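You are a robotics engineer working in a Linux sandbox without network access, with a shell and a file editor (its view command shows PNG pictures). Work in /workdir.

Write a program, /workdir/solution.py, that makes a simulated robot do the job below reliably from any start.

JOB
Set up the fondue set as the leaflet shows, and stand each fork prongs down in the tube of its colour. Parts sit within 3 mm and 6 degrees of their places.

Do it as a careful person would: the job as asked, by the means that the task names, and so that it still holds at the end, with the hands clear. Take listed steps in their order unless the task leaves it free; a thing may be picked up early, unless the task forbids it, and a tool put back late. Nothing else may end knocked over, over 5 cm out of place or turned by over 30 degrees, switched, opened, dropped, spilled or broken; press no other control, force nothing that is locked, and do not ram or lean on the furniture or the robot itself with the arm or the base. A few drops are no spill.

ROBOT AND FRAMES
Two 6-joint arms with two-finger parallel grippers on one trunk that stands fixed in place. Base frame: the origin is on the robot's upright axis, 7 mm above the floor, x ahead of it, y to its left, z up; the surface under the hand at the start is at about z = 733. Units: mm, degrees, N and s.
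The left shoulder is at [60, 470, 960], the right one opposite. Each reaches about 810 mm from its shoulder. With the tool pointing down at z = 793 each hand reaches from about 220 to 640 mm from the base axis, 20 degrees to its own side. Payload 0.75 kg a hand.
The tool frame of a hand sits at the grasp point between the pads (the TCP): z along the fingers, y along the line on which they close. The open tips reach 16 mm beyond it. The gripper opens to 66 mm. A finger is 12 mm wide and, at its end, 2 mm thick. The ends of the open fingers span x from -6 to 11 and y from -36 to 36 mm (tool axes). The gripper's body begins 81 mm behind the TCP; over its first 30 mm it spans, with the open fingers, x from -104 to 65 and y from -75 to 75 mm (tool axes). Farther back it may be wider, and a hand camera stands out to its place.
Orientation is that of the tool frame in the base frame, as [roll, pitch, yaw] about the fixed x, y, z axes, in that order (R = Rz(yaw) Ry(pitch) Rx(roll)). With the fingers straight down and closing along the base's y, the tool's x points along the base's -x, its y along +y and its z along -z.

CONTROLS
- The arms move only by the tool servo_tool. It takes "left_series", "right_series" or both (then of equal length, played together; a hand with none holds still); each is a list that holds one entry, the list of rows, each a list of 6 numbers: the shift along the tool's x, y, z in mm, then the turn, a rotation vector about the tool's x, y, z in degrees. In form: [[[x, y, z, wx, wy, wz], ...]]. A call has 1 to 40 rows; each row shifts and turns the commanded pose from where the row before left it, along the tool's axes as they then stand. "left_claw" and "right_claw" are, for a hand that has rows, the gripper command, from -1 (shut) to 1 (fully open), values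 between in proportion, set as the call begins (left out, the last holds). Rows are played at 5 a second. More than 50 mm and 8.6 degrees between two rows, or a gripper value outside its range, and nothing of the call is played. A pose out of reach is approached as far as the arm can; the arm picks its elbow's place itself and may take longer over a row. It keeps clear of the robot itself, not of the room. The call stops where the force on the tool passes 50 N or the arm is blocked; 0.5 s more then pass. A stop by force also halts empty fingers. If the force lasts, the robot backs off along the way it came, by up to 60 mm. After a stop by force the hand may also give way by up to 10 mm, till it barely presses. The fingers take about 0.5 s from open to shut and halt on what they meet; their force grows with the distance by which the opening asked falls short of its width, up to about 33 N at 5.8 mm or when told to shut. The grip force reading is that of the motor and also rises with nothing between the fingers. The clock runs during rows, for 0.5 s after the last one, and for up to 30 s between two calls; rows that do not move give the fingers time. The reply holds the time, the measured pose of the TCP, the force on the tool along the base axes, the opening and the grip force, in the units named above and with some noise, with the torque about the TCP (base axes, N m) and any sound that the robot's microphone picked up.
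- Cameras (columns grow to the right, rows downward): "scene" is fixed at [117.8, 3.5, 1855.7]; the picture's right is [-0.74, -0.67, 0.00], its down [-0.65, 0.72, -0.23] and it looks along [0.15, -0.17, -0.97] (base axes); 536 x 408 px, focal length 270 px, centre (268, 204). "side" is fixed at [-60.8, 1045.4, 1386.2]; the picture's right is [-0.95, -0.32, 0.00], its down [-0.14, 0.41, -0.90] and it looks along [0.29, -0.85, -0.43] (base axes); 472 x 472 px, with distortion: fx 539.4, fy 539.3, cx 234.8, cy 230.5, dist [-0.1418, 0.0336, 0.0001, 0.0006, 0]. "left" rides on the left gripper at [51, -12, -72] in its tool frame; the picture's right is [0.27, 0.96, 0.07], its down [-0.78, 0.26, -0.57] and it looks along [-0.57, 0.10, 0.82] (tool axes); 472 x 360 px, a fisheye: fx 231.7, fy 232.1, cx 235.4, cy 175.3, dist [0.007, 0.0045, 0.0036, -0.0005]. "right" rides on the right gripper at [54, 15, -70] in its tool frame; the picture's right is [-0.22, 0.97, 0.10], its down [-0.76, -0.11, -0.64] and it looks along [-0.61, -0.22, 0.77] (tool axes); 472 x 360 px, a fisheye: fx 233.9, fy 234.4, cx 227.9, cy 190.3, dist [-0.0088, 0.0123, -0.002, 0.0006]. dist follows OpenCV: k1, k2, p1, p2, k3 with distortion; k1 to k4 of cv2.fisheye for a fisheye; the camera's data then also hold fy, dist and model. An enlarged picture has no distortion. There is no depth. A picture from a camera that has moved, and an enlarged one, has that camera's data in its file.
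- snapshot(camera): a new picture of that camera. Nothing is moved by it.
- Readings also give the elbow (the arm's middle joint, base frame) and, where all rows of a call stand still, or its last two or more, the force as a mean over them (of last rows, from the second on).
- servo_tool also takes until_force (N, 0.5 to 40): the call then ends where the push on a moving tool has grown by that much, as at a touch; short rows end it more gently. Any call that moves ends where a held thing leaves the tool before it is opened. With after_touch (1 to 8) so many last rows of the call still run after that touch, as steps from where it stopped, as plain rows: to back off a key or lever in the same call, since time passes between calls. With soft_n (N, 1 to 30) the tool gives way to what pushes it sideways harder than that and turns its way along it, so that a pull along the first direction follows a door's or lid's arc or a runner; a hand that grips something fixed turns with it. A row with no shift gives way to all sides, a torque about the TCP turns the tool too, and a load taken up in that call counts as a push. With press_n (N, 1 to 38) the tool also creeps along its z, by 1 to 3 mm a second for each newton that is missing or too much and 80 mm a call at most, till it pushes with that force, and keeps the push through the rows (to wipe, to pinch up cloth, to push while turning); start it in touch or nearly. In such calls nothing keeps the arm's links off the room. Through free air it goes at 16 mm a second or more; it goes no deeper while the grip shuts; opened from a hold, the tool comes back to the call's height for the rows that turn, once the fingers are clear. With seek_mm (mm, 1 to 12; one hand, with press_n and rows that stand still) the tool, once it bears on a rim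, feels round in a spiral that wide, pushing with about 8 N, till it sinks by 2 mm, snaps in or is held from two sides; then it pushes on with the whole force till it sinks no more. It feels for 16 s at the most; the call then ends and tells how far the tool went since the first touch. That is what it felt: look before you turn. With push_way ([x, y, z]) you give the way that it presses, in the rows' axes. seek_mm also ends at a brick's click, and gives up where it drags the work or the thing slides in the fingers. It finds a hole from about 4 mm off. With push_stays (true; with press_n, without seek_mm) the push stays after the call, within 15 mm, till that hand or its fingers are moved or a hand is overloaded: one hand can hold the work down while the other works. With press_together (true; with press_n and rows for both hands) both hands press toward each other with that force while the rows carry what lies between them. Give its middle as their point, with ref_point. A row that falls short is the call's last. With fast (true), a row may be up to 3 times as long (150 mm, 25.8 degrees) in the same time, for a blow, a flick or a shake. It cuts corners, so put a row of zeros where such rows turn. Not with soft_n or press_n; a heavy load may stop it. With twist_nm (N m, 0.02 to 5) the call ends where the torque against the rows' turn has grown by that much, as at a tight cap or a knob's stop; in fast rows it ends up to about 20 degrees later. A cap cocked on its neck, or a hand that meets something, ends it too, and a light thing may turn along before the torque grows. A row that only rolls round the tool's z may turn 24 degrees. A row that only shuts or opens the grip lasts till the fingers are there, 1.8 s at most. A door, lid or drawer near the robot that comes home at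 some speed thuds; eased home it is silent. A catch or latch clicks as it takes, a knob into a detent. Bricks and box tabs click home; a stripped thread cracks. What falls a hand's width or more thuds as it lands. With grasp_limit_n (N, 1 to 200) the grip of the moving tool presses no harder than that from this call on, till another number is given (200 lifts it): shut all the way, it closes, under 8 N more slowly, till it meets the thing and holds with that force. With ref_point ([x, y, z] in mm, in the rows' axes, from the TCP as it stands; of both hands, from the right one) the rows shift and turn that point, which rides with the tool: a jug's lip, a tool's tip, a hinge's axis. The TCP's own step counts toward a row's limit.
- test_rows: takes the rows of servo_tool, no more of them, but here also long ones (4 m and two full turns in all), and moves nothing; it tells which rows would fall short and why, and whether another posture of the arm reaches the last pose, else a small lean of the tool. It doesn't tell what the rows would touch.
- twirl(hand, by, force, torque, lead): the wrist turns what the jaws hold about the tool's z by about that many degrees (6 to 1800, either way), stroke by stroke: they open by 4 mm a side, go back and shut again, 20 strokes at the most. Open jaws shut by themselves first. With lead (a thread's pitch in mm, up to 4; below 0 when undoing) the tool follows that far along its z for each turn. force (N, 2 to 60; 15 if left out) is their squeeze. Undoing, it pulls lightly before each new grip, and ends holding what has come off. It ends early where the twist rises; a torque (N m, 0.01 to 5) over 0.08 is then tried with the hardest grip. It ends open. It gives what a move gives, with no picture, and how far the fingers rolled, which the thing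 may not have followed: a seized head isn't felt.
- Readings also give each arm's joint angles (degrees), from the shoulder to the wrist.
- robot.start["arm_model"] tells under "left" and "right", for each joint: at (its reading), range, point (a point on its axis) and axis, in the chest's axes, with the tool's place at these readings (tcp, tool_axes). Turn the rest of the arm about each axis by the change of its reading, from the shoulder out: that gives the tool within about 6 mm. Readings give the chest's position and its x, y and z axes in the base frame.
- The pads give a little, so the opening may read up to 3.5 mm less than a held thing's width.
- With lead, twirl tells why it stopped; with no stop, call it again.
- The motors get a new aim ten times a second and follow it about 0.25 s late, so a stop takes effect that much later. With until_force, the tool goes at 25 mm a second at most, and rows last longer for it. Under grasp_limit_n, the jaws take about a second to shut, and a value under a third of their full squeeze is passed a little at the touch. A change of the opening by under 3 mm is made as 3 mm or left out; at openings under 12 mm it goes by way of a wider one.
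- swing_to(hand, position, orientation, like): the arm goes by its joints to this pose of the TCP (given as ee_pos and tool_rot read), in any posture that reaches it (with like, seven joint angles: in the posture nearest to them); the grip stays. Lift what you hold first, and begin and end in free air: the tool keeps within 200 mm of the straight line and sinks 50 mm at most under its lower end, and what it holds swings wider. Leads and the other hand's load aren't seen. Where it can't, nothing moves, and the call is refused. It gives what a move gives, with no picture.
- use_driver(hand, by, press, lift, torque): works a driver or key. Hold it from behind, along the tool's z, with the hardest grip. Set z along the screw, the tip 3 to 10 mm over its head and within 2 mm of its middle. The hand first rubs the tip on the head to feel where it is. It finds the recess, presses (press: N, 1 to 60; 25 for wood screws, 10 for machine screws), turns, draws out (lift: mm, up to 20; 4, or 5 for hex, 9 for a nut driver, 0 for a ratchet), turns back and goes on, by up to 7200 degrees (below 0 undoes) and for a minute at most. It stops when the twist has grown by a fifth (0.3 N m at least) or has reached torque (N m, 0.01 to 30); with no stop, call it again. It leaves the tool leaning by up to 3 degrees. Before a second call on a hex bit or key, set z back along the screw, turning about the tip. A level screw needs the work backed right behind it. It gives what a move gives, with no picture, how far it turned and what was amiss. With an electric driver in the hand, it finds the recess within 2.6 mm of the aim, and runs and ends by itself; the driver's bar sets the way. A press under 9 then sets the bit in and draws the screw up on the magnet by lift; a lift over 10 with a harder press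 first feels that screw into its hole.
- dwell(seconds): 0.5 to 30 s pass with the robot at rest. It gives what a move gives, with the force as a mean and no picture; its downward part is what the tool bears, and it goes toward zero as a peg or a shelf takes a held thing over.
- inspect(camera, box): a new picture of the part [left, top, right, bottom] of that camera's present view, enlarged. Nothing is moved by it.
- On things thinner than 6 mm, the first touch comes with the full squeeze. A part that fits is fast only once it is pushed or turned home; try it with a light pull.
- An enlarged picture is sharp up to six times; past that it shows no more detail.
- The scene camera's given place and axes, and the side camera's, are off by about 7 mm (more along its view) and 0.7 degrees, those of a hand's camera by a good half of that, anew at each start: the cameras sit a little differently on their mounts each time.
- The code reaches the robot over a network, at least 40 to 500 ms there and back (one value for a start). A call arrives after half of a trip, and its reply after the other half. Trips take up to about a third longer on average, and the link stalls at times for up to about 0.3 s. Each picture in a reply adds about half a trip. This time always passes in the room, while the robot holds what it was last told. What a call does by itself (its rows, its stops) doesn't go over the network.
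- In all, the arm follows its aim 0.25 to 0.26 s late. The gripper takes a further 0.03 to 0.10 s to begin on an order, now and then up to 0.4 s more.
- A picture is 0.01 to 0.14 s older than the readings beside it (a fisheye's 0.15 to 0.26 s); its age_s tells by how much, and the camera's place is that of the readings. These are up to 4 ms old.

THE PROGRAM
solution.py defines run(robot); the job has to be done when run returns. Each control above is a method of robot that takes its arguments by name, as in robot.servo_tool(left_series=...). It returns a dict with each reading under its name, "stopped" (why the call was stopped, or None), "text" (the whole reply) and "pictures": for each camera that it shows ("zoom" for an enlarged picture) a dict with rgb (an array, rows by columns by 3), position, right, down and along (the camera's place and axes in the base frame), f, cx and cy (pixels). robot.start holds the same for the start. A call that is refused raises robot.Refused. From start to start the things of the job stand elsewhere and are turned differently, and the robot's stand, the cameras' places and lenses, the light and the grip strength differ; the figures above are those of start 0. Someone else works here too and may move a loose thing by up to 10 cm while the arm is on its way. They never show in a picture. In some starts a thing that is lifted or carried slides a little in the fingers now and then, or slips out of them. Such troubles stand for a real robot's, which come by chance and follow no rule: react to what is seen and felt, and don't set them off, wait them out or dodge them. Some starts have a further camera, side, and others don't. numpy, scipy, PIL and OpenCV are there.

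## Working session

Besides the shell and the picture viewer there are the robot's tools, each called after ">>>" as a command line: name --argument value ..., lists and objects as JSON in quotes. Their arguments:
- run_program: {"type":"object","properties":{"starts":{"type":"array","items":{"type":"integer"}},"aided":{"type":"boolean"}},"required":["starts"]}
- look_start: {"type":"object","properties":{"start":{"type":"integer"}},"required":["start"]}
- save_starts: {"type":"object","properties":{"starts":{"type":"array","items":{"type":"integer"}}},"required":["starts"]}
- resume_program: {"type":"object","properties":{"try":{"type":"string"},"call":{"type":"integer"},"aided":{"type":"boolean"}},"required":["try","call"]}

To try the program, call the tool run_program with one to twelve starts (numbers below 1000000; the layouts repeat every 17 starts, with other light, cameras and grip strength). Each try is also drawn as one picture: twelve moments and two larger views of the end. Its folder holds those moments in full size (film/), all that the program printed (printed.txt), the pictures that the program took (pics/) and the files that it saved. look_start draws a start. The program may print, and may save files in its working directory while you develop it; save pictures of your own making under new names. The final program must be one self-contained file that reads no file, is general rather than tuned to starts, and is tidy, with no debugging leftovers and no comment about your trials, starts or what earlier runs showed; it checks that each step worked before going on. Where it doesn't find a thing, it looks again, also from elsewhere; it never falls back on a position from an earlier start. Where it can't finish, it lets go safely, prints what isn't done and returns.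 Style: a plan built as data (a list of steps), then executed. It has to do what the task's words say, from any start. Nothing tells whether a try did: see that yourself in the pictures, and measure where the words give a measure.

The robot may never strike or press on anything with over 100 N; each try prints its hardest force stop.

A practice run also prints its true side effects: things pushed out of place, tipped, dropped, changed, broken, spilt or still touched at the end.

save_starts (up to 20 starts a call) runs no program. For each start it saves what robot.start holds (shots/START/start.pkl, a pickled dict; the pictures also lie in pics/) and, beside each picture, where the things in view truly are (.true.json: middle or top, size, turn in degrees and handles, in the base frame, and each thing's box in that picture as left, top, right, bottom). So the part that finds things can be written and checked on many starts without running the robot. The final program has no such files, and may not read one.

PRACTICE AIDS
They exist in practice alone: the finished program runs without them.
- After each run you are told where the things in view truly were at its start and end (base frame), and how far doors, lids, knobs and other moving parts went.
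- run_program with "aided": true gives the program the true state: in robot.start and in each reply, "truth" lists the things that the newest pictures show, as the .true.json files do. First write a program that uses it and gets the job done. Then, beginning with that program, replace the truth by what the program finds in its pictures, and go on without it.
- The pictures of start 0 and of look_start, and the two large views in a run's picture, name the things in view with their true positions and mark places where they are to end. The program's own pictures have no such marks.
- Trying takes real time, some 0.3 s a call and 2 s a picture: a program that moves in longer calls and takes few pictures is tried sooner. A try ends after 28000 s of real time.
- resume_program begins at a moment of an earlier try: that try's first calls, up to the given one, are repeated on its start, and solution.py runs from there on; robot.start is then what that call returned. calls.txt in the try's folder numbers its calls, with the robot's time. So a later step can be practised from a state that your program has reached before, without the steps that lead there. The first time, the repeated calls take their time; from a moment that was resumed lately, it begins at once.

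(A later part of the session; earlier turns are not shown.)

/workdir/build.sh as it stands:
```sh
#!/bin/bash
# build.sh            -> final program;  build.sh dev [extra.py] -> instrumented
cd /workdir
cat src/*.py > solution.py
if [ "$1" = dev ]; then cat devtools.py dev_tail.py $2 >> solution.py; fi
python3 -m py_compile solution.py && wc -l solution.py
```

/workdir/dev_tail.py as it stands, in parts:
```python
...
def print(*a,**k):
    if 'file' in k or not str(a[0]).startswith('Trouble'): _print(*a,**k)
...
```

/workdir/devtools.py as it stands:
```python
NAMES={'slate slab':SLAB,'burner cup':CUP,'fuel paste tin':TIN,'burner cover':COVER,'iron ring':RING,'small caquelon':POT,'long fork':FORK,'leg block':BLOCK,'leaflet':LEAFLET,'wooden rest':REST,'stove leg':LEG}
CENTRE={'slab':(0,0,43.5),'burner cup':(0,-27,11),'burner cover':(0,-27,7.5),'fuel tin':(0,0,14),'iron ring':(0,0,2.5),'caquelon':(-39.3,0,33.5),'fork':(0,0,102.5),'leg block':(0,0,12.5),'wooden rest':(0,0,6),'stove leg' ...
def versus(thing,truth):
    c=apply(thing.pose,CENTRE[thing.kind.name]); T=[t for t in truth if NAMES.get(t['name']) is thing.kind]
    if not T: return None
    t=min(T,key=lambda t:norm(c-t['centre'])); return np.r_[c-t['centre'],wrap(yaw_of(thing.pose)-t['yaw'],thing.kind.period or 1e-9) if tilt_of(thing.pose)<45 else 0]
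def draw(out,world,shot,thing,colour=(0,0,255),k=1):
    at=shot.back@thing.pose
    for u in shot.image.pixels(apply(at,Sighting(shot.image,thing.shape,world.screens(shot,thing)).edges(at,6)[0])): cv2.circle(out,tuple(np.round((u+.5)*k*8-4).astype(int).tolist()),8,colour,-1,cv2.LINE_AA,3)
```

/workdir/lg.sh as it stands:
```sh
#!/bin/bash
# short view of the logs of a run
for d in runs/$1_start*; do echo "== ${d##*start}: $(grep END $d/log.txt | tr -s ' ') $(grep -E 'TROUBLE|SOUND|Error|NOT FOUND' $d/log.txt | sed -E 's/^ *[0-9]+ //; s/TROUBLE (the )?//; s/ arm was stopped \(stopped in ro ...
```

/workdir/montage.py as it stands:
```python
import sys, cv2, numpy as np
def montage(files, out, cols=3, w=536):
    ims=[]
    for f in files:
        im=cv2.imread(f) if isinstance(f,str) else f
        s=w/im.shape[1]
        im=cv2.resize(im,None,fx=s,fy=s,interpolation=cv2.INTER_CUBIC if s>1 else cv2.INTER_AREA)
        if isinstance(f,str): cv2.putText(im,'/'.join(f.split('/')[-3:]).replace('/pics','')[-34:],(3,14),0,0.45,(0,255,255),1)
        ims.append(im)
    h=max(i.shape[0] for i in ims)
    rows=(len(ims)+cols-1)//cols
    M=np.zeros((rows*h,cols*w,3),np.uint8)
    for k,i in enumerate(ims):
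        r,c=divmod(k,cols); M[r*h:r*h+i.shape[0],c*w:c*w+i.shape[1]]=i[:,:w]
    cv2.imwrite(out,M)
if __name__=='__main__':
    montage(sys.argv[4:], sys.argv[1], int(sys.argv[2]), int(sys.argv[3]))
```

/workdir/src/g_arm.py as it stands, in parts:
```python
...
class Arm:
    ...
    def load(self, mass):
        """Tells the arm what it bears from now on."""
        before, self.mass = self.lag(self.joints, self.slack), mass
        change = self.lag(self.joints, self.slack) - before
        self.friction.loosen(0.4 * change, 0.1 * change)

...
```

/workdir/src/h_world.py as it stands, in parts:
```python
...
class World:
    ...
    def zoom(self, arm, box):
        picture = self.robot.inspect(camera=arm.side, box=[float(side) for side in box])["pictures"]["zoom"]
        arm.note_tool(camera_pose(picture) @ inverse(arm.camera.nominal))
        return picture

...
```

>>> run_program --starts '[142,143,144,145,146,147,148,149,150,151]'

```text
start 142: the program ran to its end; ended at 1715 s after 1082 calls; force stops 0; side effects: none; picture: runs/065_start142/film.png
truly, at the start (base frame, mm): slate slab middle [547.0, -30.0, 781.0], turned -83.0 degrees; burner cup middle [344.0, -82.0, 749.0], turned 34.0 degrees; fuel paste tin middle [441.0, -241.0, 752.0], turned -77.0 degrees; burner cover middle [313.0, 98.0, 745.0], turned 12.0 degrees; stove leg middle [455.0, -372.0, 787.0], turned -111.0 degrees; stove leg middle [464.0, -413.0, 787.0], turned 32.0 degrees; stove leg middle [473.0, -454.0, 787.0], turned -16.0 degrees; iron ring middle [604.0, 241.0, 752.0], turned 108.0 degrees; small caquelon middle [628.0, -323.0, 771.0], turned -5.0 degrees; long fork middle [381.0, 231.0, 744.0], turned -90.0 degrees; long fork middle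 [338.0, 303.0, 744.0], turned 94.0 degrees; long fork middle [305.0, 322.0, 744.0], turned 93.0 degrees; long fork middle [438.0, 260.0, 744.0], turned -90.0 degrees; wooden rest middle [602.0, 244.0, 744.0], turned -94.0 degrees; leg block middle [464.0, -413.0, 750.0], turned -78.0 degrees
truly, at the end (base frame, mm): slate slab middle [547.0, -30.0, 781.0], turned -83.0 degrees; burner cup middle [515.0, 19.0, 766.0], turned -98.0 degrees; fuel paste tin middle [542.0, 16.0, 773.0], turned -10.0 degrees; burner cover middle [516.0, 6.0, 784.0], turned -68.0 degrees; stove leg middle [607.0, 23.0, 799.0], turned -41.0 degrees; stove leg middle [501.0, 67.0, 799.0], turned 153.0 degrees; stove leg middle [516.0, -46.0, 799.0], turned -65.0 degrees; iron ring middle [542.0, 14.0, 837.0], turned 37.0 degrees; small caquelon middle [537.0, 53.0, 873.0], turned -84.0 degrees; long fork middle [632.0, -132.0, 857.0], turned 172.0 degrees; long fork middle [493.0, -153.0, 857.0], turned 157.0 degrees; long fork middle [584.0, -134.0, 857.0], turned 156.0 degrees; long fork middle [543.0, -143.0, 857.0], turned -83.0 degrees
The fondue set is set up.

start 143: the program ran to its end; ended at 1807 s after 1091 calls; force stops 0; side effects: none; picture: runs/065_start143/film.png
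truly, at the start (base frame, mm): slate slab middle [634.0, -161.0, 782.0], turned -107.0 degrees; burner cup middle [452.0, -151.0, 750.0], turned -100.0 degrees; fuel paste tin middle [441.0, -282.0, 753.0], turned -127.0 degrees; burner cover middle [443.0, -8.0, 746.0], turned 160.0 degrees; stove leg middle [404.0, -379.0, 788.0], turned -172.0 degrees; stove leg middle [421.0, -418.0, 788.0], turned -131.0 degrees; stove leg middle [438.0, -456.0, 788.0], turned -89.0 degrees; iron ring middle [656.0, 147.0, 753.0], turned 92.0 degrees; small caquelon middle [594.0, -505.0, 772.0], turned 93.0 degrees; long fork middle [456.0, 189.0, 745.0], turned -103.0 degrees; long fork middle [500.0, 160.0, 745.0], turned -94.0 degrees; long fork middle [534.0, 99.0, 745.0], turned -92.0 degrees; long fork middle [412.0, 184.0, 745.0], turned -91.0 degrees; leg block middle [421.0, -418.0, 751.0], turned -67.0 degrees
truly, at the end (base frame, mm): slate slab middle [634.0, -161.0, 782.0], turned -107.0 degrees; burner cup middle [626.0, -103.0, 767.0], turned -122.0 degrees; fuel paste tin middle [649.0, -118.0, 774.0], turned -69.0 degrees; burner cover middle [622.0, -116.0, 785.0], turned -93.0 degrees; stove leg middle [711.0, -138.0, 800.0], turned -93.0 degrees; stove leg middle [634.0, -53.0, 800.0], turned -54.0 degrees; stove leg middle [599.0, -163.0, 800.0], turned 5.0 degrees; iron ring middle [648.0, -119.0, 838.0], turned 13.0 degrees; small caquelon middle [660.0, -81.0, 874.0], turned -108.0 degrees; long fork middle [666.0, -284.0, 858.0], turned 147.0 degrees; long fork middle [538.0, -249.0, 858.0], turned 134.0 degrees; long fork middle [624.0, -269.0, 858.0], turned -107.0 degrees; long fork middle [576.0, -261.0, 858.0], turned -92.0 degrees
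The fondue set is set up.

start 144: the program ran to its end; ended at 2022 s after 1067 calls; force stops 0; side effects: none; picture: runs/065_start144/film.png
truly, at the start (base frame, mm): slate slab middle [553.0, -72.0, 778.0], turned -84.0 degrees; burner cup middle [324.0, -60.0, 746.0], turned -71.0 degrees; fuel paste tin middle [343.0, -275.0, 749.0], turned 35.0 degrees; burner cover middle [381.0, 43.0, 742.0], turned 24.0 degrees; stove leg middle [350.0, -390.0, 784.0], turned -95.0 degrees; stove leg middle [340.0, -431.0, 784.0], turned 130.0 degrees; stove leg middle [329.0, -471.0, 784.0], turned -102.0 degrees; iron ring middle [564.0, 224.0, 749.0], turned 83.0 degrees; small caquelon middle [600.0, -397.0, 768.0], turned -7.0 degrees; long fork middle [276.0, 312.0, 741.0], turned 97.0 degrees; long fork middle [322.0, 255.0, 741.0], turned 93.0 degrees; long fork middle [380.0, 244.0, 741.0], turned 86.0 degrees; long fork middle [433.0, 269.0, 741.0], turned 76.0 degrees; leg block middle [340.0, -431.0, 747.0], turned -105.0 degrees; wooden rest middle [566.0, 219.0, 741.0], turned -112.0 degrees
truly, at the end (base frame, mm): slate slab middle [553.0, -72.0, 778.0], turned -84.0 degrees; burner cup middle [522.0, -23.0, 763.0], turned -99.0 degrees; fuel paste tin middle [549.0, -28.0, 770.0], turned 161.0 degrees; burner cover middle [524.0, -37.0, 781.0], turned -68.0 degrees; stove leg middle [522.0, -88.0, 796.0], turned 1.0 degrees; stove leg middle [509.0, 26.0, 796.0], turned 4.0 degrees; stove leg middle [614.0, -20.0, 796.0], turned 159.0 degrees; iron ring middle [548.0, -27.0, 834.0], turned 36.0 degrees; small caquelon middle [545.0, 13.0, 870.0], turned -84.0 degrees; long fork middle [631.0, -182.0, 854.0], turned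 -103.0 degrees; long fork middle [505.0, -190.0, 854.0], turned -82.0 degrees; long fork middle [592.0, -181.0, 854.0], turned -96.0 degrees; long fork middle [547.0, -190.0, 854.0], turned -78.0 degrees; leg block middle [338.0, -431.0, 747.0], turned -105.0 degrees
The fondue set is set up.

start 145: the program ran to its end; ended at 1992 s after 1109 calls; force stops 0; side effects: none; picture: runs/065_start145/film.png
truly, at the start (base frame, mm): slate slab middle [534.0, -162.0, 774.0], turned -38.0 degrees; burner cup middle [326.0, -186.0, 742.0], turned 163.0 degrees; fuel paste tin middle [277.0, -350.0, 745.0], turned -77.0 degrees; burner cover middle [322.0, -28.0, 738.0], turned -7.0 degrees; stove leg middle [299.0, -434.0, 780.0], turned 160.0 degrees; stove leg middle [289.0, -475.0, 780.0], turned -79.0 degrees; stove leg middle [280.0, -516.0, 780.0], turned 171.0 degrees; iron ring middle [575.0, 72.0, 745.0], turned 78.0 degrees; small caquelon middle [549.0, -533.0, 764.0], turned 73.0 degrees; long fork middle [338.0, 198.0, 737.0], turned -82.0 degrees; long fork middle [424.0, 104.0, 737.0], turned 88.0 degrees; long fork middle [376.0, 202.0, 737.0], turned 100.0 degrees; long fork middle [273.0, 189.0, 737.0], turned -90.0 degrees; wooden rest middle [572.0, 72.0, 737.0], turned -95.0 degrees; leg block middle [289.0, -475.0, 743.0], turned -103.0 degrees
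truly, at the end (base frame, mm): slate slab middle [534.0, -162.0, 774.0], turned -38.0 degrees; burner cup middle [477.0, -149.0, 759.0], turned -53.0 degrees; fuel paste tin middle [498.0, -133.0, 766.0], turned 65.0 degrees; burner cover middle [487.0, -159.0, 777.0], turned -23.0 degrees; stove leg middle [433.0, -125.0, 792.0], turned 81.0 degrees; stove leg middle [523.0, -195.0, 792.0], turned 83.0 degrees; stove leg middle [539.0, -82.0, 792.0], turned 119.0 degrees; iron ring middle [498.0, -133.0, 830.0], turned -38.0 degrees; small caquelon middle [467.0, -109.0, 866.0], turned -38.0 degrees; long fork middle [668.0, -180.0, 850.0], turned -113.0 degrees; long fork middle [584.0, -287.0, 850.0], turned -96.0 degrees; long fork middle [639.0, -215.0, 850.0], turned -112.0 degrees; long fork middle [612.0, -245.0, 850.0], turned -96.0 degrees; leg block middle [287.0, -474.0, 743.0], turned -103.0 degrees
Trouble: the red fork isn't where it was.
The fondue set is set up.

start 146: the program ran to its end; ended at 2096 s after 1046 calls; force stops 0; side effects: none; picture: runs/065_start146/film.png
truly, at the start (base frame, mm): slate slab middle [589.0, -117.0, 780.0], turned -91.0 degrees; burner cup middle [346.0, -156.0, 747.0], turned 173.0 degrees; fuel paste tin middle [451.0, -310.0, 750.0], turned -51.0 degrees; burner cover middle [358.0, -29.0, 744.0], turned 57.0 degrees; stove leg middle [467.0, -402.0, 786.0], turned -102.0 degrees; stove leg middle [468.0, -444.0, 786.0], turned 35.0 degrees; stove leg middle [469.0, -486.0, 786.0], turned 162.0 degrees; iron ring middle [623.0, 125.0, 751.0], turned 100.0 degrees; small caquelon middle [716.0, -427.0, 770.0], turned 2.0 degrees; long fork middle [424.0, 169.0, 742.0], turned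 -101.0 degrees; long fork middle [396.0, 185.0, 742.0], turned -95.0 degrees; long fork middle [282.0, 171.0, 742.0], turned -87.0 degrees; long fork middle [333.0, 225.0, 742.0], turned -73.0 degrees; leg block middle [468.0, -444.0, 749.0], turned -89.0 degrees
truly, at the end (base frame, mm): slate slab middle [589.0, -117.0, 780.0], turned -91.0 degrees; burner cup middle [565.0, -65.0, 764.0], turned -107.0 degrees; fuel paste tin middle [591.0, -72.0, 771.0], turned -8.0 degrees; burner cover middle [565.0, -78.0, 783.0], turned -76.0 degrees; stove leg middle [656.0, -74.0, 798.0], turned -15.0 degrees; stove leg middle [558.0, -14.0, 798.0], turned 120.0 degrees; stove leg middle [556.0, -129.0, 798.0], turned 139.0 degrees; iron ring middle [591.0, -72.0, 836.0], turned 29.0 degrees; small caquelon middle [592.0, -33.0, 872.0], turned -91.0 degrees; long fork middle [656.0, -230.0, 856.0], turned 164.0 degrees; long fork middle [520.0, -228.0, 856.0], turned 135.0 degrees; long fork middle [612.0, -230.0, 856.0], turned -105.0 degrees; long fork middle [566.0, -229.0, 856.0], turned -90.0 degrees
The fondue set is set up.

start 147: the program ran to its end; ended at 2295 s after 1395 calls; force stops 3, the hardest at 58 N; side effects: none; picture: runs/065_start147/film.png
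truly, at the start (base frame, mm): slate slab middle [603.0, -80.0, 782.0], turned -89.0 degrees; burner cup middle [427.0, -173.0, 749.0], turned 102.0 degrees; fuel paste tin middle [283.0, -184.0, 752.0], turned -94.0 degrees; burner cover middle [373.0, -43.0, 746.0], turned -12.0 degrees; stove leg middle [371.0, -355.0, 788.0], turned -54.0 degrees; stove leg middle [389.0, -393.0, 788.0], turned 44.0 degrees; stove leg middle [408.0, -430.0, 788.0], turned 103.0 degrees; iron ring middle [548.0, 250.0, 753.0], turned -65.0 degrees; small caquelon middle [583.0, -382.0, 772.0], turned 50.0 degrees; long fork middle [366.0, 249.0, 744.0], turned -98.0 degrees; long fork middle [268.0, 284.0, 744.0], turned 96.0 degrees; long fork middle [309.0, 263.0, 744.0], turned -81.0 degrees; long fork middle [422.0, 274.0, 744.0], turned 93.0 degrees; leg block middle [389.0, -393.0, 751.0], turned -64.0 degrees; wooden rest middle [551.0, 253.0, 744.0], turned -85.0 degrees
truly, at the end (base frame, mm): slate slab middle [603.0, -80.0, 782.0], turned -89.0 degrees; burner cup middle [575.0, -28.0, 766.0], turned -105.0 degrees; fuel paste tin middle [601.0, -35.0, 773.0], turned 12.0 degrees; burner cover middle [575.0, -42.0, 785.0], turned -74.0 degrees; stove leg middle [668.0, -35.0, 800.0], turned 55.0 degrees; stove leg middle [569.0, 22.0, 800.0], turned -141.0 degrees; stove leg middle [570.0, -93.0, 800.0], turned -159.0 degrees; iron ring middle [602.0, -36.0, 838.0], turned -89.0 degrees; small caquelon middle [603.0, 5.0, 874.0], turned -90.0 degrees; long fork middle [366.0, 249.0, 744.0], turned -98.0 degrees; long fork middle [266.0, 284.0, 744.0], turned 96.0 degrees; long fork middle [309.0, 263.0, 744.0], turned -81.0 degrees; long fork middle [585.0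, -194.0, 858.0], turned -88.0 degrees
Trouble: the fingers don't get down to the blue fork.
Trouble: the fingers don't get down to the blue fork.
Trouble: the fingers don't get down to the green fork.
Trouble: the fingers don't get down to the green fork.
Trouble: the fingers don't get down to the yellow fork.
Trouble: the fingers don't get down to the yellow fork.
Trouble: the left arm was stopped (stopped in row 6 (left hand): the force on the tool passed its limit at 57 N (the readings are from after the stop); the commanded pose is now the measured one).
Trouble: the left arm was stopped (stopped in row 6 (left hand): the force on the tool passed its limit at 58 N (the readings are from after the stop); the commanded pose is now the measured one).
Trouble: the fingers don't get down to the blue fork.
Trouble: the fingers don't get down to the blue fork.
Trouble: the fingers don't get down to the green fork.
Trouble: the fingers don't get down to the green fork.
Trouble: the fingers don't get down to the yellow fork.
Trouble: the fingers don't get down to the yellow fork.
Trouble: the fingers don't get down to the red fork.
Trouble: the fingers don't get down to the red fork.
Trouble: the fingers don't get down to the blue fork.
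Trouble: the fingers don't get down to the blue fork.
Trouble: the fingers don't get down to the green fork.
Trouble: the fingers don't get down to the green fork.
Trouble: the left arm was stopped (stopped in row 2 (left hand): the force on the tool passed its limit at 50 N (the readings are from after the stop); the commanded pose is now the measured one).
Trouble: the fingers don't get down to the red fork.
Not done: stand the blue fork in its tube; stand the green fork in its tube; stand the red fork in its tube.

start 148: the program ran to its end; ended at 1658 s after 1044 calls; force stops 0; side effects: none; picture: runs/065_start148/film.png
truly, at the start (base frame, mm): slate slab middle [593.0, -117.0, 782.0], turned -89.0 degrees; burner cup middle [368.0, -137.0, 749.0], turned 144.0 degrees; fuel paste tin middle [352.0, -282.0, 752.0], turned 106.0 degrees; burner cover middle [357.0, 0.0, 746.0], turned -82.0 degrees; stove leg middle [389.0, -476.0, 788.0], turned -102.0 degrees; stove leg middle [363.0, -509.0, 788.0], turned -85.0 degrees; stove leg middle [336.0, -542.0, 788.0], turned -9.0 degrees; iron ring middle [547.0, 158.0, 753.0], turned 125.0 degrees; small caquelon middle [565.0, -406.0, 772.0], turned -179.0 degrees; long fork middle [360.0, 208.0, 744.0], turned -94.0 degrees; long fork middle [407.0, 202.0, 744.0], turned -89.0 degrees; long fork middle [325.0, 198.0, 744.0], turned -89.0 degrees; long fork middle [445.0, 208.0, 744.0], turned -93.0 degrees; wooden rest middle [547.0, 160.0, 744.0], turned -78.0 degrees; leg block middle [363.0, -509.0, 751.0], turned -128.0 degrees
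truly, at the end (base frame, mm): slate slab middle [593.0, -117.0, 782.0], turned -89.0 degrees; burner cup middle [566.0, -67.0, 766.0], turned -102.0 degrees; fuel paste tin middle [592.0, -72.0, 773.0], turned 167.0 degrees; burner cover middle [567.0, -79.0, 785.0], turned -74.0 degrees; stove leg middle [560.0, -130.0, 800.0], turned -1.0 degrees; stove leg middle [558.0, -16.0, 800.0], turned -136.0 degrees; stove leg middle [658.0, -71.0, 800.0], turned -74.0 degrees; iron ring middle [593.0, -72.0, 838.0], turned 151.0 degrees; small caquelon middle [592.0, -33.0, 874.0], turned -89.0 degrees; long fork middle [667.0, -227.0, 858.0], turned -124.0 degrees; long fork middle [534.0, -230.0, 858.0], turned -88.0 degrees; long fork middle [617.0, -223.0, 858.0], turned -100.0 degrees; long fork middle [573.0, -229.0, 858.0], turned -88.0 degrees; leg block middle [362.0, -508.0, 751.0], turned -129.0 degrees
The fondue set is set up.

start 149: the program ran to its end; ended at 1967 s after 1080 calls; force stops 0; side effects: none; picture: runs/065_start149/film.png
truly, at the start (base frame, mm): slate slab middle [582.0, -120.0, 777.0], turned -106.0 degrees; burner cup middle [412.0, -115.0, 745.0], turned 169.0 degrees; fuel paste tin middle [368.0, -243.0, 748.0], turned -42.0 degrees; burner cover middle [393.0, 47.0, 741.0], turned -18.0 degrees; stove leg middle [395.0, -330.0, 783.0], turned 54.0 degrees; stove leg middle [396.0, -372.0, 783.0], turned -57.0 degrees; stove leg middle [397.0, -414.0, 783.0], turned -91.0 degrees; iron ring middle [646.0, 162.0, 748.0], turned -82.0 degrees; small caquelon middle [557.0, -469.0, 767.0], turned 16.0 degrees; long fork middle [406.0, 301.0, 740.0], turned -105.0 degrees; long fork middle [529.0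, 265.0, 740.0], turned 86.0 degrees; long fork middle [473.0, 239.0, 740.0], turned 77.0 degrees; long fork middle [362.0, 266.0, 740.0], turned -94.0 degrees; leg block middle [396.0, -372.0, 746.0], turned -89.0 degrees; wooden rest middle [644.0, 161.0, 740.0], turned -93.0 degrees
truly, at the end (base frame, mm): slate slab middle [582.0, -120.0, 777.0], turned -106.0 degrees; burner cup middle [571.0, -64.0, 762.0], turned -121.0 degrees; fuel paste tin middle [594.0, -77.0, 769.0], turned 18.0 degrees; burner cover middle [568.0, -77.0, 780.0], turned -90.0 degrees; stove leg middle [658.0, -95.0, 795.0], turned 147.0 degrees; stove leg middle [578.0, -13.0, 795.0], turned 30.0 degrees; stove leg middle [547.0, -123.0, 795.0], turned 11.0 degrees; iron ring middle [595.0, -76.0, 833.0], turned -106.0 degrees; small caquelon middle [606.0, -39.0, 869.0], turned -106.0 degrees; long fork middle [619.0, -246.0, 853.0], turned -89.0 degrees; long fork middle [485.0, -208.0, 853.0], turned 135.0 degrees; long fork middle [576.0, -234.0, 853.0], turned -88.0 degrees; long fork middle [534.0, -221.0, 853.0], turned -90.0 degrees
The fondue set is set up.

start 150: the program ran to its end; ended at 1650 s after 923 calls; force stops 0; side effects: none; picture: runs/065_start150/film.png
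truly, at the start (base frame, mm): slate slab middle [538.0, -55.0, 783.0], turned -168.0 degrees; burner cup middle [604.0, -226.0, 751.0], turned 100.0 degrees; fuel paste tin middle [336.0, -102.0, 754.0], turned 27.0 degrees; burner cover middle [277.0, 15.0, 747.0], turned 6.0 degrees; stove leg middle [353.0, -265.0, 789.0], turned -135.0 degrees; stove leg middle [345.0, -307.0, 789.0], turned -33.0 degrees; stove leg middle [337.0, -348.0, 789.0], turned 62.0 degrees; iron ring middle [502.0, 176.0, 754.0], turned -84.0 degrees; small caquelon middle [610.0, -434.0, 773.0], turned 125.0 degrees; long fork middle [301.0, 237.0, 746.0], turned -102.0 degrees; long fork middle [392.0, 216.0, 746.0], turned -85.0 degrees; long fork middle [338.0, 117.0, 746.0], turned -95.0 degrees; long fork middle [216.0, 209.0, 746.0], turned -93.0 degrees; wooden rest middle [498.0, 179.0, 746.0], turned -92.0 degrees; leg block middle [345.0, -307.0, 752.0], turned -100.0 degrees
truly, at the end (base frame, mm): slate slab middle [538.0, -55.0, 783.0], turned -168.0 degrees; burner cup middle [584.0, -19.0, 768.0], turned 176.0 degrees; fuel paste tin middle [582.0, -46.0, 775.0], turned 55.0 degrees; burner cover middle [570.0, -22.0, 786.0], turned -153.0 degrees; stove leg middle [519.0, -25.0, 801.0], turned 172.0 degrees; stove leg middle [596.0, -111.0, 801.0], turned -82.0 degrees; stove leg middle [631.0, -2.0, 801.0], turned -35.0 degrees; iron ring middle [582.0, -46.0, 839.0], turned -168.0 degrees; small caquelon middle [621.0, -38.0, 875.0], turned -168.0 degrees; long fork middle [438.0, -139.0, 859.0], turned -59.0 degrees; long fork middle [416.0, -18.0, 859.0], turned -168.0 degrees; long fork middle [432.0, -103.0, 859.0], turned 161.0 degrees; long fork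 middle [424.0, -51.0, 859.0], turned 176.0 degrees
The fondue set is set up.

start 151: the program ran to its end; ended at 1872 s after 1043 calls; force stops 0; side effects: none; picture: runs/065_start151/film.png
truly, at the start (base frame, mm): slate slab middle [555.0, -44.0, 776.0], turned -91.0 degrees; burner cup middle [342.0, 144.0, 743.0], turned 178.0 degrees; fuel paste tin middle [376.0, -204.0, 746.0], turned 168.0 degrees; burner cover middle [417.0, -18.0, 740.0], turned 172.0 degrees; stove leg middle [404.0, -339.0, 782.0], turned 23.0 degrees; stove leg middle [407.0, -381.0, 782.0], turned 87.0 degrees; stove leg middle [409.0, -422.0, 782.0], turned 108.0 degrees; iron ring middle [571.0, 290.0, 747.0], turned 135.0 degrees; small caquelon middle [603.0, -342.0, 766.0], turned -116.0 degrees; long fork middle [278.0, 357.0, 739.0], turned 98.0 degrees; long fork middle [430.0, 370.0, 739.0], turned 89.0 degrees; long fork middle [390.0, 303.0, 739.0], turned 100.0 degrees; long fork middle [359.0, 326.0, 739.0], turned 99.0 degrees; wooden rest middle [572.0, 286.0, 738.0], turned -46.0 degrees
truly, at the end (base frame, mm): slate slab middle [555.0, -44.0, 776.0], turned -91.0 degrees; burner cup middle [530.0, 9.0, 760.0], turned -106.0 degrees; fuel paste tin middle [556.0, 2.0, 767.0], turned -117.0 degrees; burner cover middle [530.0, -5.0, 779.0], turned -76.0 degrees; stove leg middle [621.0, 1.0, 794.0], turned 107.0 degrees; stove leg middle [523.0, 59.0, 794.0], turned -135.0 degrees; stove leg middle [522.0, -55.0, 794.0], turned 74.0 degrees; iron ring middle [555.0, 1.0, 832.0], turned 149.0 degrees; small caquelon middle [556.0, 40.0, 868.0], turned -91.0 degrees; long fork middle [624.0, -157.0, 852.0], turned -103.0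 degrees; long fork middle [485.0, -158.0, 852.0], turned 151.0 degrees; long fork middle [579.0, -160.0, 852.0], turned -88.0 degrees; long fork middle [525.0, -155.0, 852.0], turned -90.0 degrees
The fondue set is set up.
```

```bash
cd /workdir && python3 - <<'E'
import glob,os,json,cv2,numpy as np
from montage import montage
d='runs/065_start147'
fs=sorted(glob.glob(d+'/pics/*zoom.json'),key=lambda f:int(os.path.basename(f).split('_')[0])); ims=[]
for f in fs:
    n=int(os.path.basename(f).split('_')[0]); p=json.load(open(f)); x,y,z=p['position']
    if z<900 and y>150 and x<500 and n>600 and len(ims)<8:
        print(n,np.round(p['position'],1),end='; ')
        im=cv2.imread(f[:-4]+'png'); cv2.putText(im,str(n),(10,50),0,1.6,(0,0,255),3); ims.append(im)
montage(ims,'v/m.png',4,280)
E
```

```text
714 [373.7 329.  871.8]; 718 [367.9 332.1 837.5]; 719 [367.9 332.1 837.5]; 743 [374.8 343.2 861.1]; 747 [370.9 342.9 830.4]; 748 [370.9 342.9 830.4]; 774 [291.5 331.1 870.8]; 775 [291.5 331.1 870.8]; 
```

View /workdir/v/m.png

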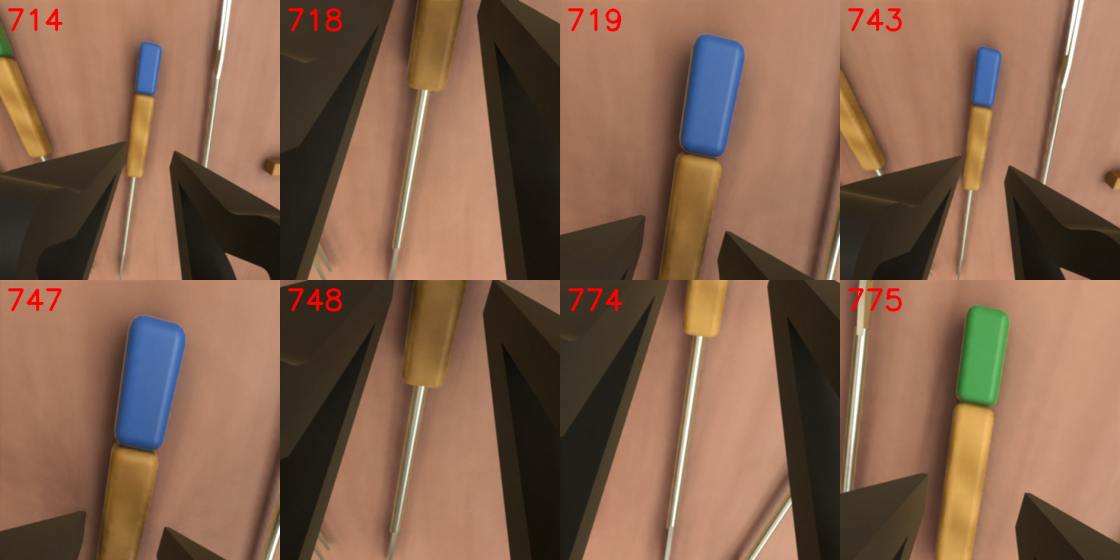

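```bash
cd /workdir && ./build.sh dev
```

```text
2672 solution.py
```

>>> run_program --starts '[147,152,153,154]' --aided true

```text
start 147: the program ran to its end; ended at 2431 s after 1490 calls; force stops 1, the hardest at 51 N; side effects: none; picture: runs/066_start147/film.png
truly, at the start (base frame, mm): slate slab middle [603.0, -80.0, 782.0], turned -89.0 degrees; burner cup middle [427.0, -173.0, 749.0], turned 102.0 degrees; fuel paste tin middle [283.0, -184.0, 752.0], turned -94.0 degrees; burner cover middle [373.0, -43.0, 746.0], turned -12.0 degrees; stove leg middle [371.0, -355.0, 788.0], turned -54.0 degrees; stove leg middle [389.0, -393.0, 788.0], turned 44.0 degrees; stove leg middle [408.0, -430.0, 788.0], turned 103.0 degrees; iron ring middle [548.0, 250.0, 753.0], turned -65.0 degrees; small caquelon middle [583.0, -382.0, 772.0], turned 50.0 degrees; long fork middle [366.0, 249.0, 744.0], turned -98.0 degrees; long fork middle [268.0, 284.0, 744.0], turned 96.0 degrees; long fork middle [309.0, 263.0, 744.0], turned -81.0 degrees; long fork middle [422.0, 274.0, 744.0], turned 93.0 degrees; leg block middle [389.0, -393.0, 751.0], turned -64.0 degrees; wooden rest middle [551.0, 253.0, 744.0], turned -85.0 degrees
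truly, at the end (base frame, mm): slate slab middle [603.0, -80.0, 782.0], turned -89.0 degrees; burner cup middle [576.0, -29.0, 766.0], turned -103.0 degrees; fuel paste tin middle [602.0, -36.0, 773.0], turned 11.0 degrees; burner cover middle [576.0, -43.0, 785.0], turned -76.0 degrees; stove leg middle [668.0, -35.0, 800.0], turned 57.0 degrees; stove leg middle [569.0, 22.0, 800.0], turned -161.0 degrees; stove leg middle [570.0, -93.0, 800.0], turned -145.0 degrees; iron ring middle [602.0, -36.0, 838.0], turned -90.0 degrees; small caquelon middle [601.0, 4.0, 874.0], turned -89.0 degrees; long fork middle [366.0, 249.0, 744.0], turned -98.0 degrees; long fork middle [267.0, 284.0, 744.0], turned 96.0 degrees; long fork middle [627.0, -198.0, 858.0], turned -102.0 degrees; long fork middle [587.0, -192.0, 858.0], turned -87.0 degrees
Not done: stand the blue fork in its tube; stand the red fork in its tube.

start 152: the program ran to its end; ended at 1828 s after 941 calls; force stops 0; side effects: none; picture: runs/066_start152/film.png
truly, at the start (base frame, mm): slate slab middle [549.0, -128.0, 781.0], turned -108.0 degrees; burner cup middle [362.0, -114.0, 749.0], turned -102.0 degrees; fuel paste tin middle [321.0, -301.0, 752.0], turned -157.0 degrees; burner cover middle [378.0, 32.0, 745.0], turned 105.0 degrees; stove leg middle [336.0, -377.0, 787.0], turned -7.0 degrees; stove leg middle [332.0, -419.0, 787.0], turned 129.0 degrees; stove leg middle [327.0, -461.0, 787.0], turned -21.0 degrees; iron ring middle [617.0, 174.0, 752.0], turned 95.0 degrees; small caquelon middle [554.0, -388.0, 771.0], turned -28.0 degrees; long fork middle [319.0, 203.0, 744.0], turned 83.0 degrees; long fork middle [350.0, 212.0, 744.0], turned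 -95.0 degrees; long fork middle [419.0, 212.0, 744.0], turned -85.0 degrees; long fork middle [471.0, 154.0, 744.0], turned 84.0 degrees; leg block middle [332.0, -419.0, 750.0], turned -96.0 degrees
truly, at the end (base frame, mm): slate slab middle [550.0, -127.0, 781.0], turned -108.0 degrees; burner cup middle [542.0, -69.0, 766.0], turned -123.0 degrees; fuel paste tin middle [563.0, -85.0, 773.0], turned -100.0 degrees; burner cover middle [536.0, -82.0, 784.0], turned -94.0 degrees; stove leg middle [515.0, -128.0, 799.0], turned -18.0 degrees; stove leg middle [550.0, -19.0, 799.0], turned 72.0 degrees; stove leg middle [626.0, -105.0, 799.0], turned -91.0 degrees; iron ring middle [564.0, -84.0, 837.0], turned 132.0 degrees; small caquelon middle [577.0, -46.0, 873.0], turned -108.0 degrees; long fork middle [579.0, -248.0, 857.0], turned -93.0 degrees; long fork middle [458.0, -214.0, 857.0], turned 146.0 degrees; long fork middle [540.0, -240.0, 857.0], turned -91.0 degrees; long fork middle [497.0, -231.0, 857.0], turned 147.0 degrees; leg block middle [333.0, -419.0, 750.0], turned -96.0 degrees
The fondue set is set up.

start 153: the program ran to its end; ended at 1551 s after 866 calls; force stops 0; side effects: none; picture: runs/066_start153/film.png
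truly, at the start (base frame, mm): slate slab middle [469.0, -141.0, 777.0], turned 60.0 degrees; burner cup middle [236.0, -132.0, 744.0], turned -96.0 degrees; fuel paste tin middle [240.0, -341.0, 747.0], turned -70.0 degrees; burner cover middle [274.0, 34.0, 741.0], turned 176.0 degrees; stove leg middle [264.0, -453.0, 783.0], turned -73.0 degrees; stove leg middle [243.0, -489.0, 783.0], turned 43.0 degrees; stove leg middle [222.0, -525.0, 783.0], turned 84.0 degrees; iron ring middle [460.0, 202.0, 748.0], turned 83.0 degrees; small caquelon middle [485.0, -463.0, 767.0], turned -136.0 degrees; long fork middle [279.0, 237.0, 739.0], turned -88.0 degrees; long fork middle [228.0, 217.0, 739.0], turned -88.0 degrees; long fork middle [347.0, 163.0, 739.0], turned -92.0 degrees; long fork middle [311.0, 220.0, 739.0], turned -95.0 degrees; wooden rest middle [464.0, 202.0, 739.0], turned -111.0 degrees; leg block middle [243.0, -489.0, 746.0], turned -120.0 degrees; leaflet middle [758.0, -66.0, 866.0], turned -94.0 degrees
truly, at the end (base frame, mm): slate slab middle [470.0, -141.0, 777.0], turned 60.0 degrees; burner cup middle [466.0, -199.0, 761.0], turned 43.0 degrees; fuel paste tin middle [448.0, -180.0, 768.0], turned -113.0 degrees; burner cover middle [475.0, -187.0, 780.0], turned 75.0 degrees; stove leg middle [447.0, -246.0, 795.0], turned 76.0 degrees; stove leg middle [390.0, -147.0, 795.0], turned 124.0 degrees; stove leg middle [228.0, -523.0, 803.0], turned 93.0 degrees; iron ring middle [460.0, 202.0, 748.0], turned 83.0 degrees; small caquelon middle [485.0, -463.0, 767.0], turned -136.0 degrees; long fork middle [469.0, -13.0, 853.0], turned -178.0 degrees; long fork middle [588.0, -80.0, 853.0], turned -112.0 degrees; long fork middle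 [506.0, -37.0, 853.0], turned 165.0 degrees; long fork middle [549.0, -59.0, 853.0], turned 106.0 degrees; leg block middle [243.0, -489.0, 746.0], turned -120.0 degrees
Not done: stand a leg in its socket; set the iron ring on the legs; set the caquelon on the ring.

start 154: the program ran to its end; ended at 1479 s after 905 calls; force stops 0; side effects: none; picture: runs/066_start154/film.png
truly, at the start (base frame, mm): slate slab middle [549.0, -80.0, 782.0], turned -78.0 degrees; burner cup middle [376.0, -150.0, 749.0], turned 120.0 degrees; fuel paste tin middle [356.0, -282.0, 752.0], turned 31.0 degrees; burner cover middle [338.0, -12.0, 746.0], turned -145.0 degrees; stove leg middle [388.0, -404.0, 788.0], turned 178.0 degrees; stove leg middle [376.0, -445.0, 788.0], turned -36.0 degrees; stove leg middle [364.0, -485.0, 788.0], turned 86.0 degrees; iron ring middle [573.0, 199.0, 753.0], turned 104.0 degrees; small caquelon middle [590.0, -385.0, 772.0], turned -138.0 degrees; long fork middle [286.0, 196.0, 744.0], turned 98.0 degrees; long fork middle [441.0, 258.0, 744.0], turned -76.0 degrees; long fork middle [324.0, 271.0, 744.0], turned -81.0 degrees; long fork middle [373.0, 223.0, 744.0], turned 89.0 degrees; leg block middle [376.0, -445.0, 751.0], turned -106.0 degrees
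truly, at the end (base frame, mm): slate slab middle [549.0, -80.0, 782.0], turned -78.0 degrees; burner cup middle [512.0, -35.0, 766.0], turned -92.0 degrees; fuel paste tin middle [539.0, -35.0, 773.0], turned -135.0 degrees; burner cover middle [516.0, -48.0, 785.0], turned -63.0 degrees; stove leg middle [519.0, -99.0, 800.0], turned 162.0 degrees; stove leg middle [494.0, 13.0, 800.0], turned -68.0 degrees; stove leg middle [603.0, -22.0, 800.0], turned 10.0 degrees; iron ring middle [539.0, -36.0, 838.0], turned 162.0 degrees; small caquelon middle [531.0, 2.0, 874.0], turned -78.0 degrees; long fork middle [638.0, -174.0, 858.0], turned 178.0 degrees; long fork middle [512.0, -203.0, 858.0], turned -77.0 degrees; long fork middle [599.0, -184.0, 858.0], turned -90.0 degrees; long fork middle [556.0, -198.0, 858.0], turned -76.0 degrees; leg block middle [375.0, -446.0, 751.0], turned -107.0 degrees
The fondue set is set up.
```

```bash
cd /workdir; ./lg.sh 066 | cut -c1-420; grep -h "mount\|calib" runs/066_start147/log.txt | cut -c1-250; grep -n "MOVE blue" runs/066_start147/log.txt | head -1; sed -n '/MOVE blue/,/TROUBLE/p' runs/066_start147/log.txt | head -22 | cut -c1-150
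```

```text
== 147:  2429 #1490 END real 2250 #699 fingers don't get down to the blue fork;#730 fingers don't get down to the blue fork;#762 fingers don't get down to the green fork;#794 fingers don't get down to the green fork;#817 fingers don't get down to the yellow fork;#848 fingers don't get down to the yellow fork;#879 fingers don't get down to the red fork;#912 fingers don't get down to the red fork;#943 fingers don't get
   blue 6.9/0.0; blue 4.9/0.1; gree 4.5/0.1; gree 4.8/0.1; yell 4.1/0.3; yell 4.8/0.1; red 4.4/0.3; red 4.1/0.3; blue 5.0/0  offers+0
== 152:  1824 #941 END real 1811 
   cove* 1.6/0.5;  cov 0.49  offers+0
== 153:  1547 #866 END real 1481 #263 right stop 5 slip;#275 find stove leg NOT FOUND;#294 stove leg doesn't sit in the hand as it should;#317 there is no way to grip the stove leg and to put it in ;#327 find stove leg NOT FOUND;#383 find stove leg NOT FOUND;#441 find stove leg NOT FOUND;#454 stove leg isn't where it was;#473 stove leg isn't where it was;#486 find stove leg NOT FOUND;#497 stove leg isn't where it was
    tin 0.50 cov 0.65  offers+-2
== 154:  1478 #905 END real 1503 
   cup* 0.0/0.7;   offers+0
   49 #23 mount [ 2.2 -0.4 -3.7 -0.  -0.1 -0.2]
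   65 #31 calib right off [ 0.4  0.   0.4 -1.1  3.   0.2] base [ 1.   5.6 -0.9  0.  -0.1  0. ] cam [ 1.9 -0.4 -3.9 -0.   0.1 -0.2] sd [0.2 0.1 0.2 0.1 0.1 0.1]
   90 #43 mount [-4.1 -2.1 11.  -0.6 -0.6  0.1]
  109 #51 calib left off [ 0.   0.8 -0.8 -1.1  1.1  1.2] base [-7.5 12.5  1.8 -0.3 -0.1  0. ] cam [-5.5 -0.  10.   0.7  0.4  0.6] sd [0.3 0.2 0.3 0.1 0.1 0.2]
930: 1120 #681 MOVE blue fork left cost 4.5 grasp 16 [294.8  73.6 738.3]  real 1197
 1120 #681 MOVE blue fork left cost 4.5 grasp 16 [294.8  73.6 738.3]  real 1197
 1136 #682    travel left err [-3.6  0.9 -1.9] q [ -29   20  120    1   39 -111] open 23.8
 1137 #684    pic 193 blue fork score 0.62 len 191 d [-1.2 -2.5  6.2 -0.1 -0.2 -0.1] 
 1137 #684    blue fork tilt 90.1 true [-333.1 -231.2    5.5] yaw -9 tilt 90 belief-true [-6.3 -5.2 -3.1]
 1141 #685      creep err [-2.  -0.3 -0.6] 0.4 sl +++--+ open 23.8
 1142 #686      creep err [-0.2 -0.5  0.6] 0.5 sl 0+0+-0 open 23.8
 1142 #686    hover 13 [-0.2 -0.5 13.6]
 1143 #688    pic 194 blue fork score 0.65 len 159 d [-0.4 -0.1  0.2  0.  -0.1  0. ] 
 1143 #688    blue fork tilt 90.2 true [-333.1 -231.2    5.5] yaw -9 tilt 90 belief-true [-6.5 -5.2 -3.3]
 1146 #689      creep err [1.3 0.9 1.3] 1.1 sl 0+00-- open 24.0
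 1147 #690      creep err [1.3 1.  1.2] 0.7 sl 0+0-+- open 23.9
 1148 #691      creep err [1.3 1.  1.2] 0.7 sl 0+0-++ open 23.9
 1148 #692      creep err [1.4 1.  1.1] 0.5 sl 0+0-++ open 23.9
 1149 #693      creep err [1.3 1.1 0.3] 0.6 sl 000-++ open 23.8
 1150 #694      creep err [1.2 1.1 1.4] 0.7 sl 000-++ open 23.8
 1151 #695      creep err [-0.6  1.3  1.5] 1.0 sl 000-++ open 23.8
 1152 #696      creep err [-1.  -0.7  1.5] 1.4 sl 000--+ open 23.8
 1152 #696    hover 4 [-1.  -0.7  5.5]
 1153 #697      creep err [ 0.6 -0.4  3.9] 1.2 sl 0+0+-- open 25.0
 1155 #698      creep err [ 1.  -0.4  6.9] 1.2 sl 0+0+-0 open 25.4
 1156 #699    sink [ 0.  -0.4  5.3]
 1156 #699 TROUBLE the fingers don't get down to the blue fork
```

```bash
cd /workdir && L=$(grep -n "TROUBLE" runs/066_start153/log.txt | head -1 | cut -d: -f1); sed -n "$((L-22)),$((L+14))p" runs/066_start153/log.txt | cut -c1-190
```

```text
  415 #248    pic 66 leg block score 0.66 len 122 d [-0.2 -0.5 -0.4 -0.1 -0.  -0. ] 
  415 #248    pic 66 stove leg score 0.82 len 56 d [ 0.2 -0.1  0.3  0.2  0.1 -0. ] 
  415 #248    stove leg tilt 0.2 true [-456.1   21.9   49.5] yaw 24 tilt 0 belief-true [-0.5 -1.9 -1.7]
  419 #249      creep err [1.2 0.  0.1] 0.3 sl 0+++-- open 26.0
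  420 #250      creep err [-1.   0.4 -0.5] 1.4 sl 0+0--- open 26.0
  420 #250    hover 13 [-1.   0.4 12.5]
  422 #252    pic 67 leg block score 0.61 len 99 d [-0.  -0.2 -0.1 -0.  -0.  -0. ] 
  422 #252    pic 67 stove leg score 0.83 len 61 d [ 0.1 -0.   0.2 -0.  -0.  -0. ] 
  422 #252    stove leg tilt 0.2 true [-456.1   21.9   49.5] yaw 24 tilt 0 belief-true [-0.4 -2.  -1.6]
  424 #253      creep err [1.9 0.4 0.9] 0.3 sl -+++-- open 26.0
  425 #254      creep err [-0.3  0.6  1. ] 0.5 sl 000-++ open 26.0
  427 #255      creep err [ 0.4 -0.3  0.9] 0.4 sl 0+0--- open 26.0
  427 #255    hover 4 [ 0.4 -0.3  4.9]
  428 #256      creep err [ 0.4 -0.6  0.8] 0.4 sl 0+0+-0 open 26.0
  428 #257      creep err [ 0.6 -0.4  0.1] 0.5 sl 0+0+-0 open 26.0
  428 #257    sink [ 0.6 -0.4  0.1]
  430 #258    grip 0 -> 10.4 32.5
  433 #259      straight err [-0.1  1.  -1.7] 0.2 open 10.4
  434 #261    pic 68 stove leg score 0.76 len 45 d [-0.1 -0.6  0.2 -0.9 -0.1  0. ] 
  434 #261    stove leg tilt 1.0 true [-455.7   23.3   92.5] yaw 24 tilt 1 belief-true [-0.3 -2.6 -1.2]
  437 #262 STOPPED [0.8, -1.3, -1.9] [-53.6, -16.4, 0.0, 103.6, 3.5, 92.1, -4.1] 66.0 [-2.8, 0.7, -1.2] [-21.9, 2.3, 0.0, 127.0, 10.2, 75.2, 20.6] 0.0
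  437 #262 REGAIN right [ 0.  -0.2  0.5 -0.1 -0.5 -0.1  0.1 -0.  -0.   0.   0.   0. ]
  438 #263 TROUBLE the right arm was stopped (stopped in row 5 (right hand): the held thing left the tool; the commanded pose is now the measured one)
  439 #264    grip 12.0 -> 12.0 0.1
  443 #275 find stove leg NOT FOUND
  443 #275 survey slab 0.64/2450, leaf 0.56/1488, caqu 0.68/1251, ring 0.76/1120, rest 0.71/675, bloc 0.64/538, cove* 0.74/710, cup* 0.61/149, tin* 0.00/0, red 0.77/554, yell 0.74/558, gree 
  443 #275 MOVE stove leg right cost 0.8 grasp 16 final  real 443
  457 #276    travel right err [-0.8 -2.1  0.4] q [-21   2 136  12  68  15] open 26.0
  458 #278    pic 70 leg block score 0.77 len 107 d [-0.   0.  -0.1 -0.   0.  -0. ] 
  458 #278    pic 70 stove leg score 0.79 len 54 d [ 0.4 -0.1  1.   0.1  0.1 -0. ] 
  458 #278    stove leg tilt 0.2 true [-414.4   21.7   49.5] yaw -17 tilt 0 belief-true [-0.1 -2.  -1.2]
  462 #279      creep err [0.3 1.5 1.2] 0.3 sl ++++-- open 26.0
  464 #280      creep err [-0.7  1.3 -0.8] 0.6 sl 0+0--0 open 26.0
  465 #281      creep err [ 1.2  0.5 -1.3] 0.6 sl 000--+ open 26.0
  466 #282      creep err [1.8 0.4 0.8] 0.8 sl 0-0-+- open 26.0
  467 #283      creep err [-0.4  0.8  1.2] 1.2 sl 000-++ open 26.0
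  468 #284      creep err [-0.7  1.   0.5] 0.4 sl -+0+-- open 26.0
```

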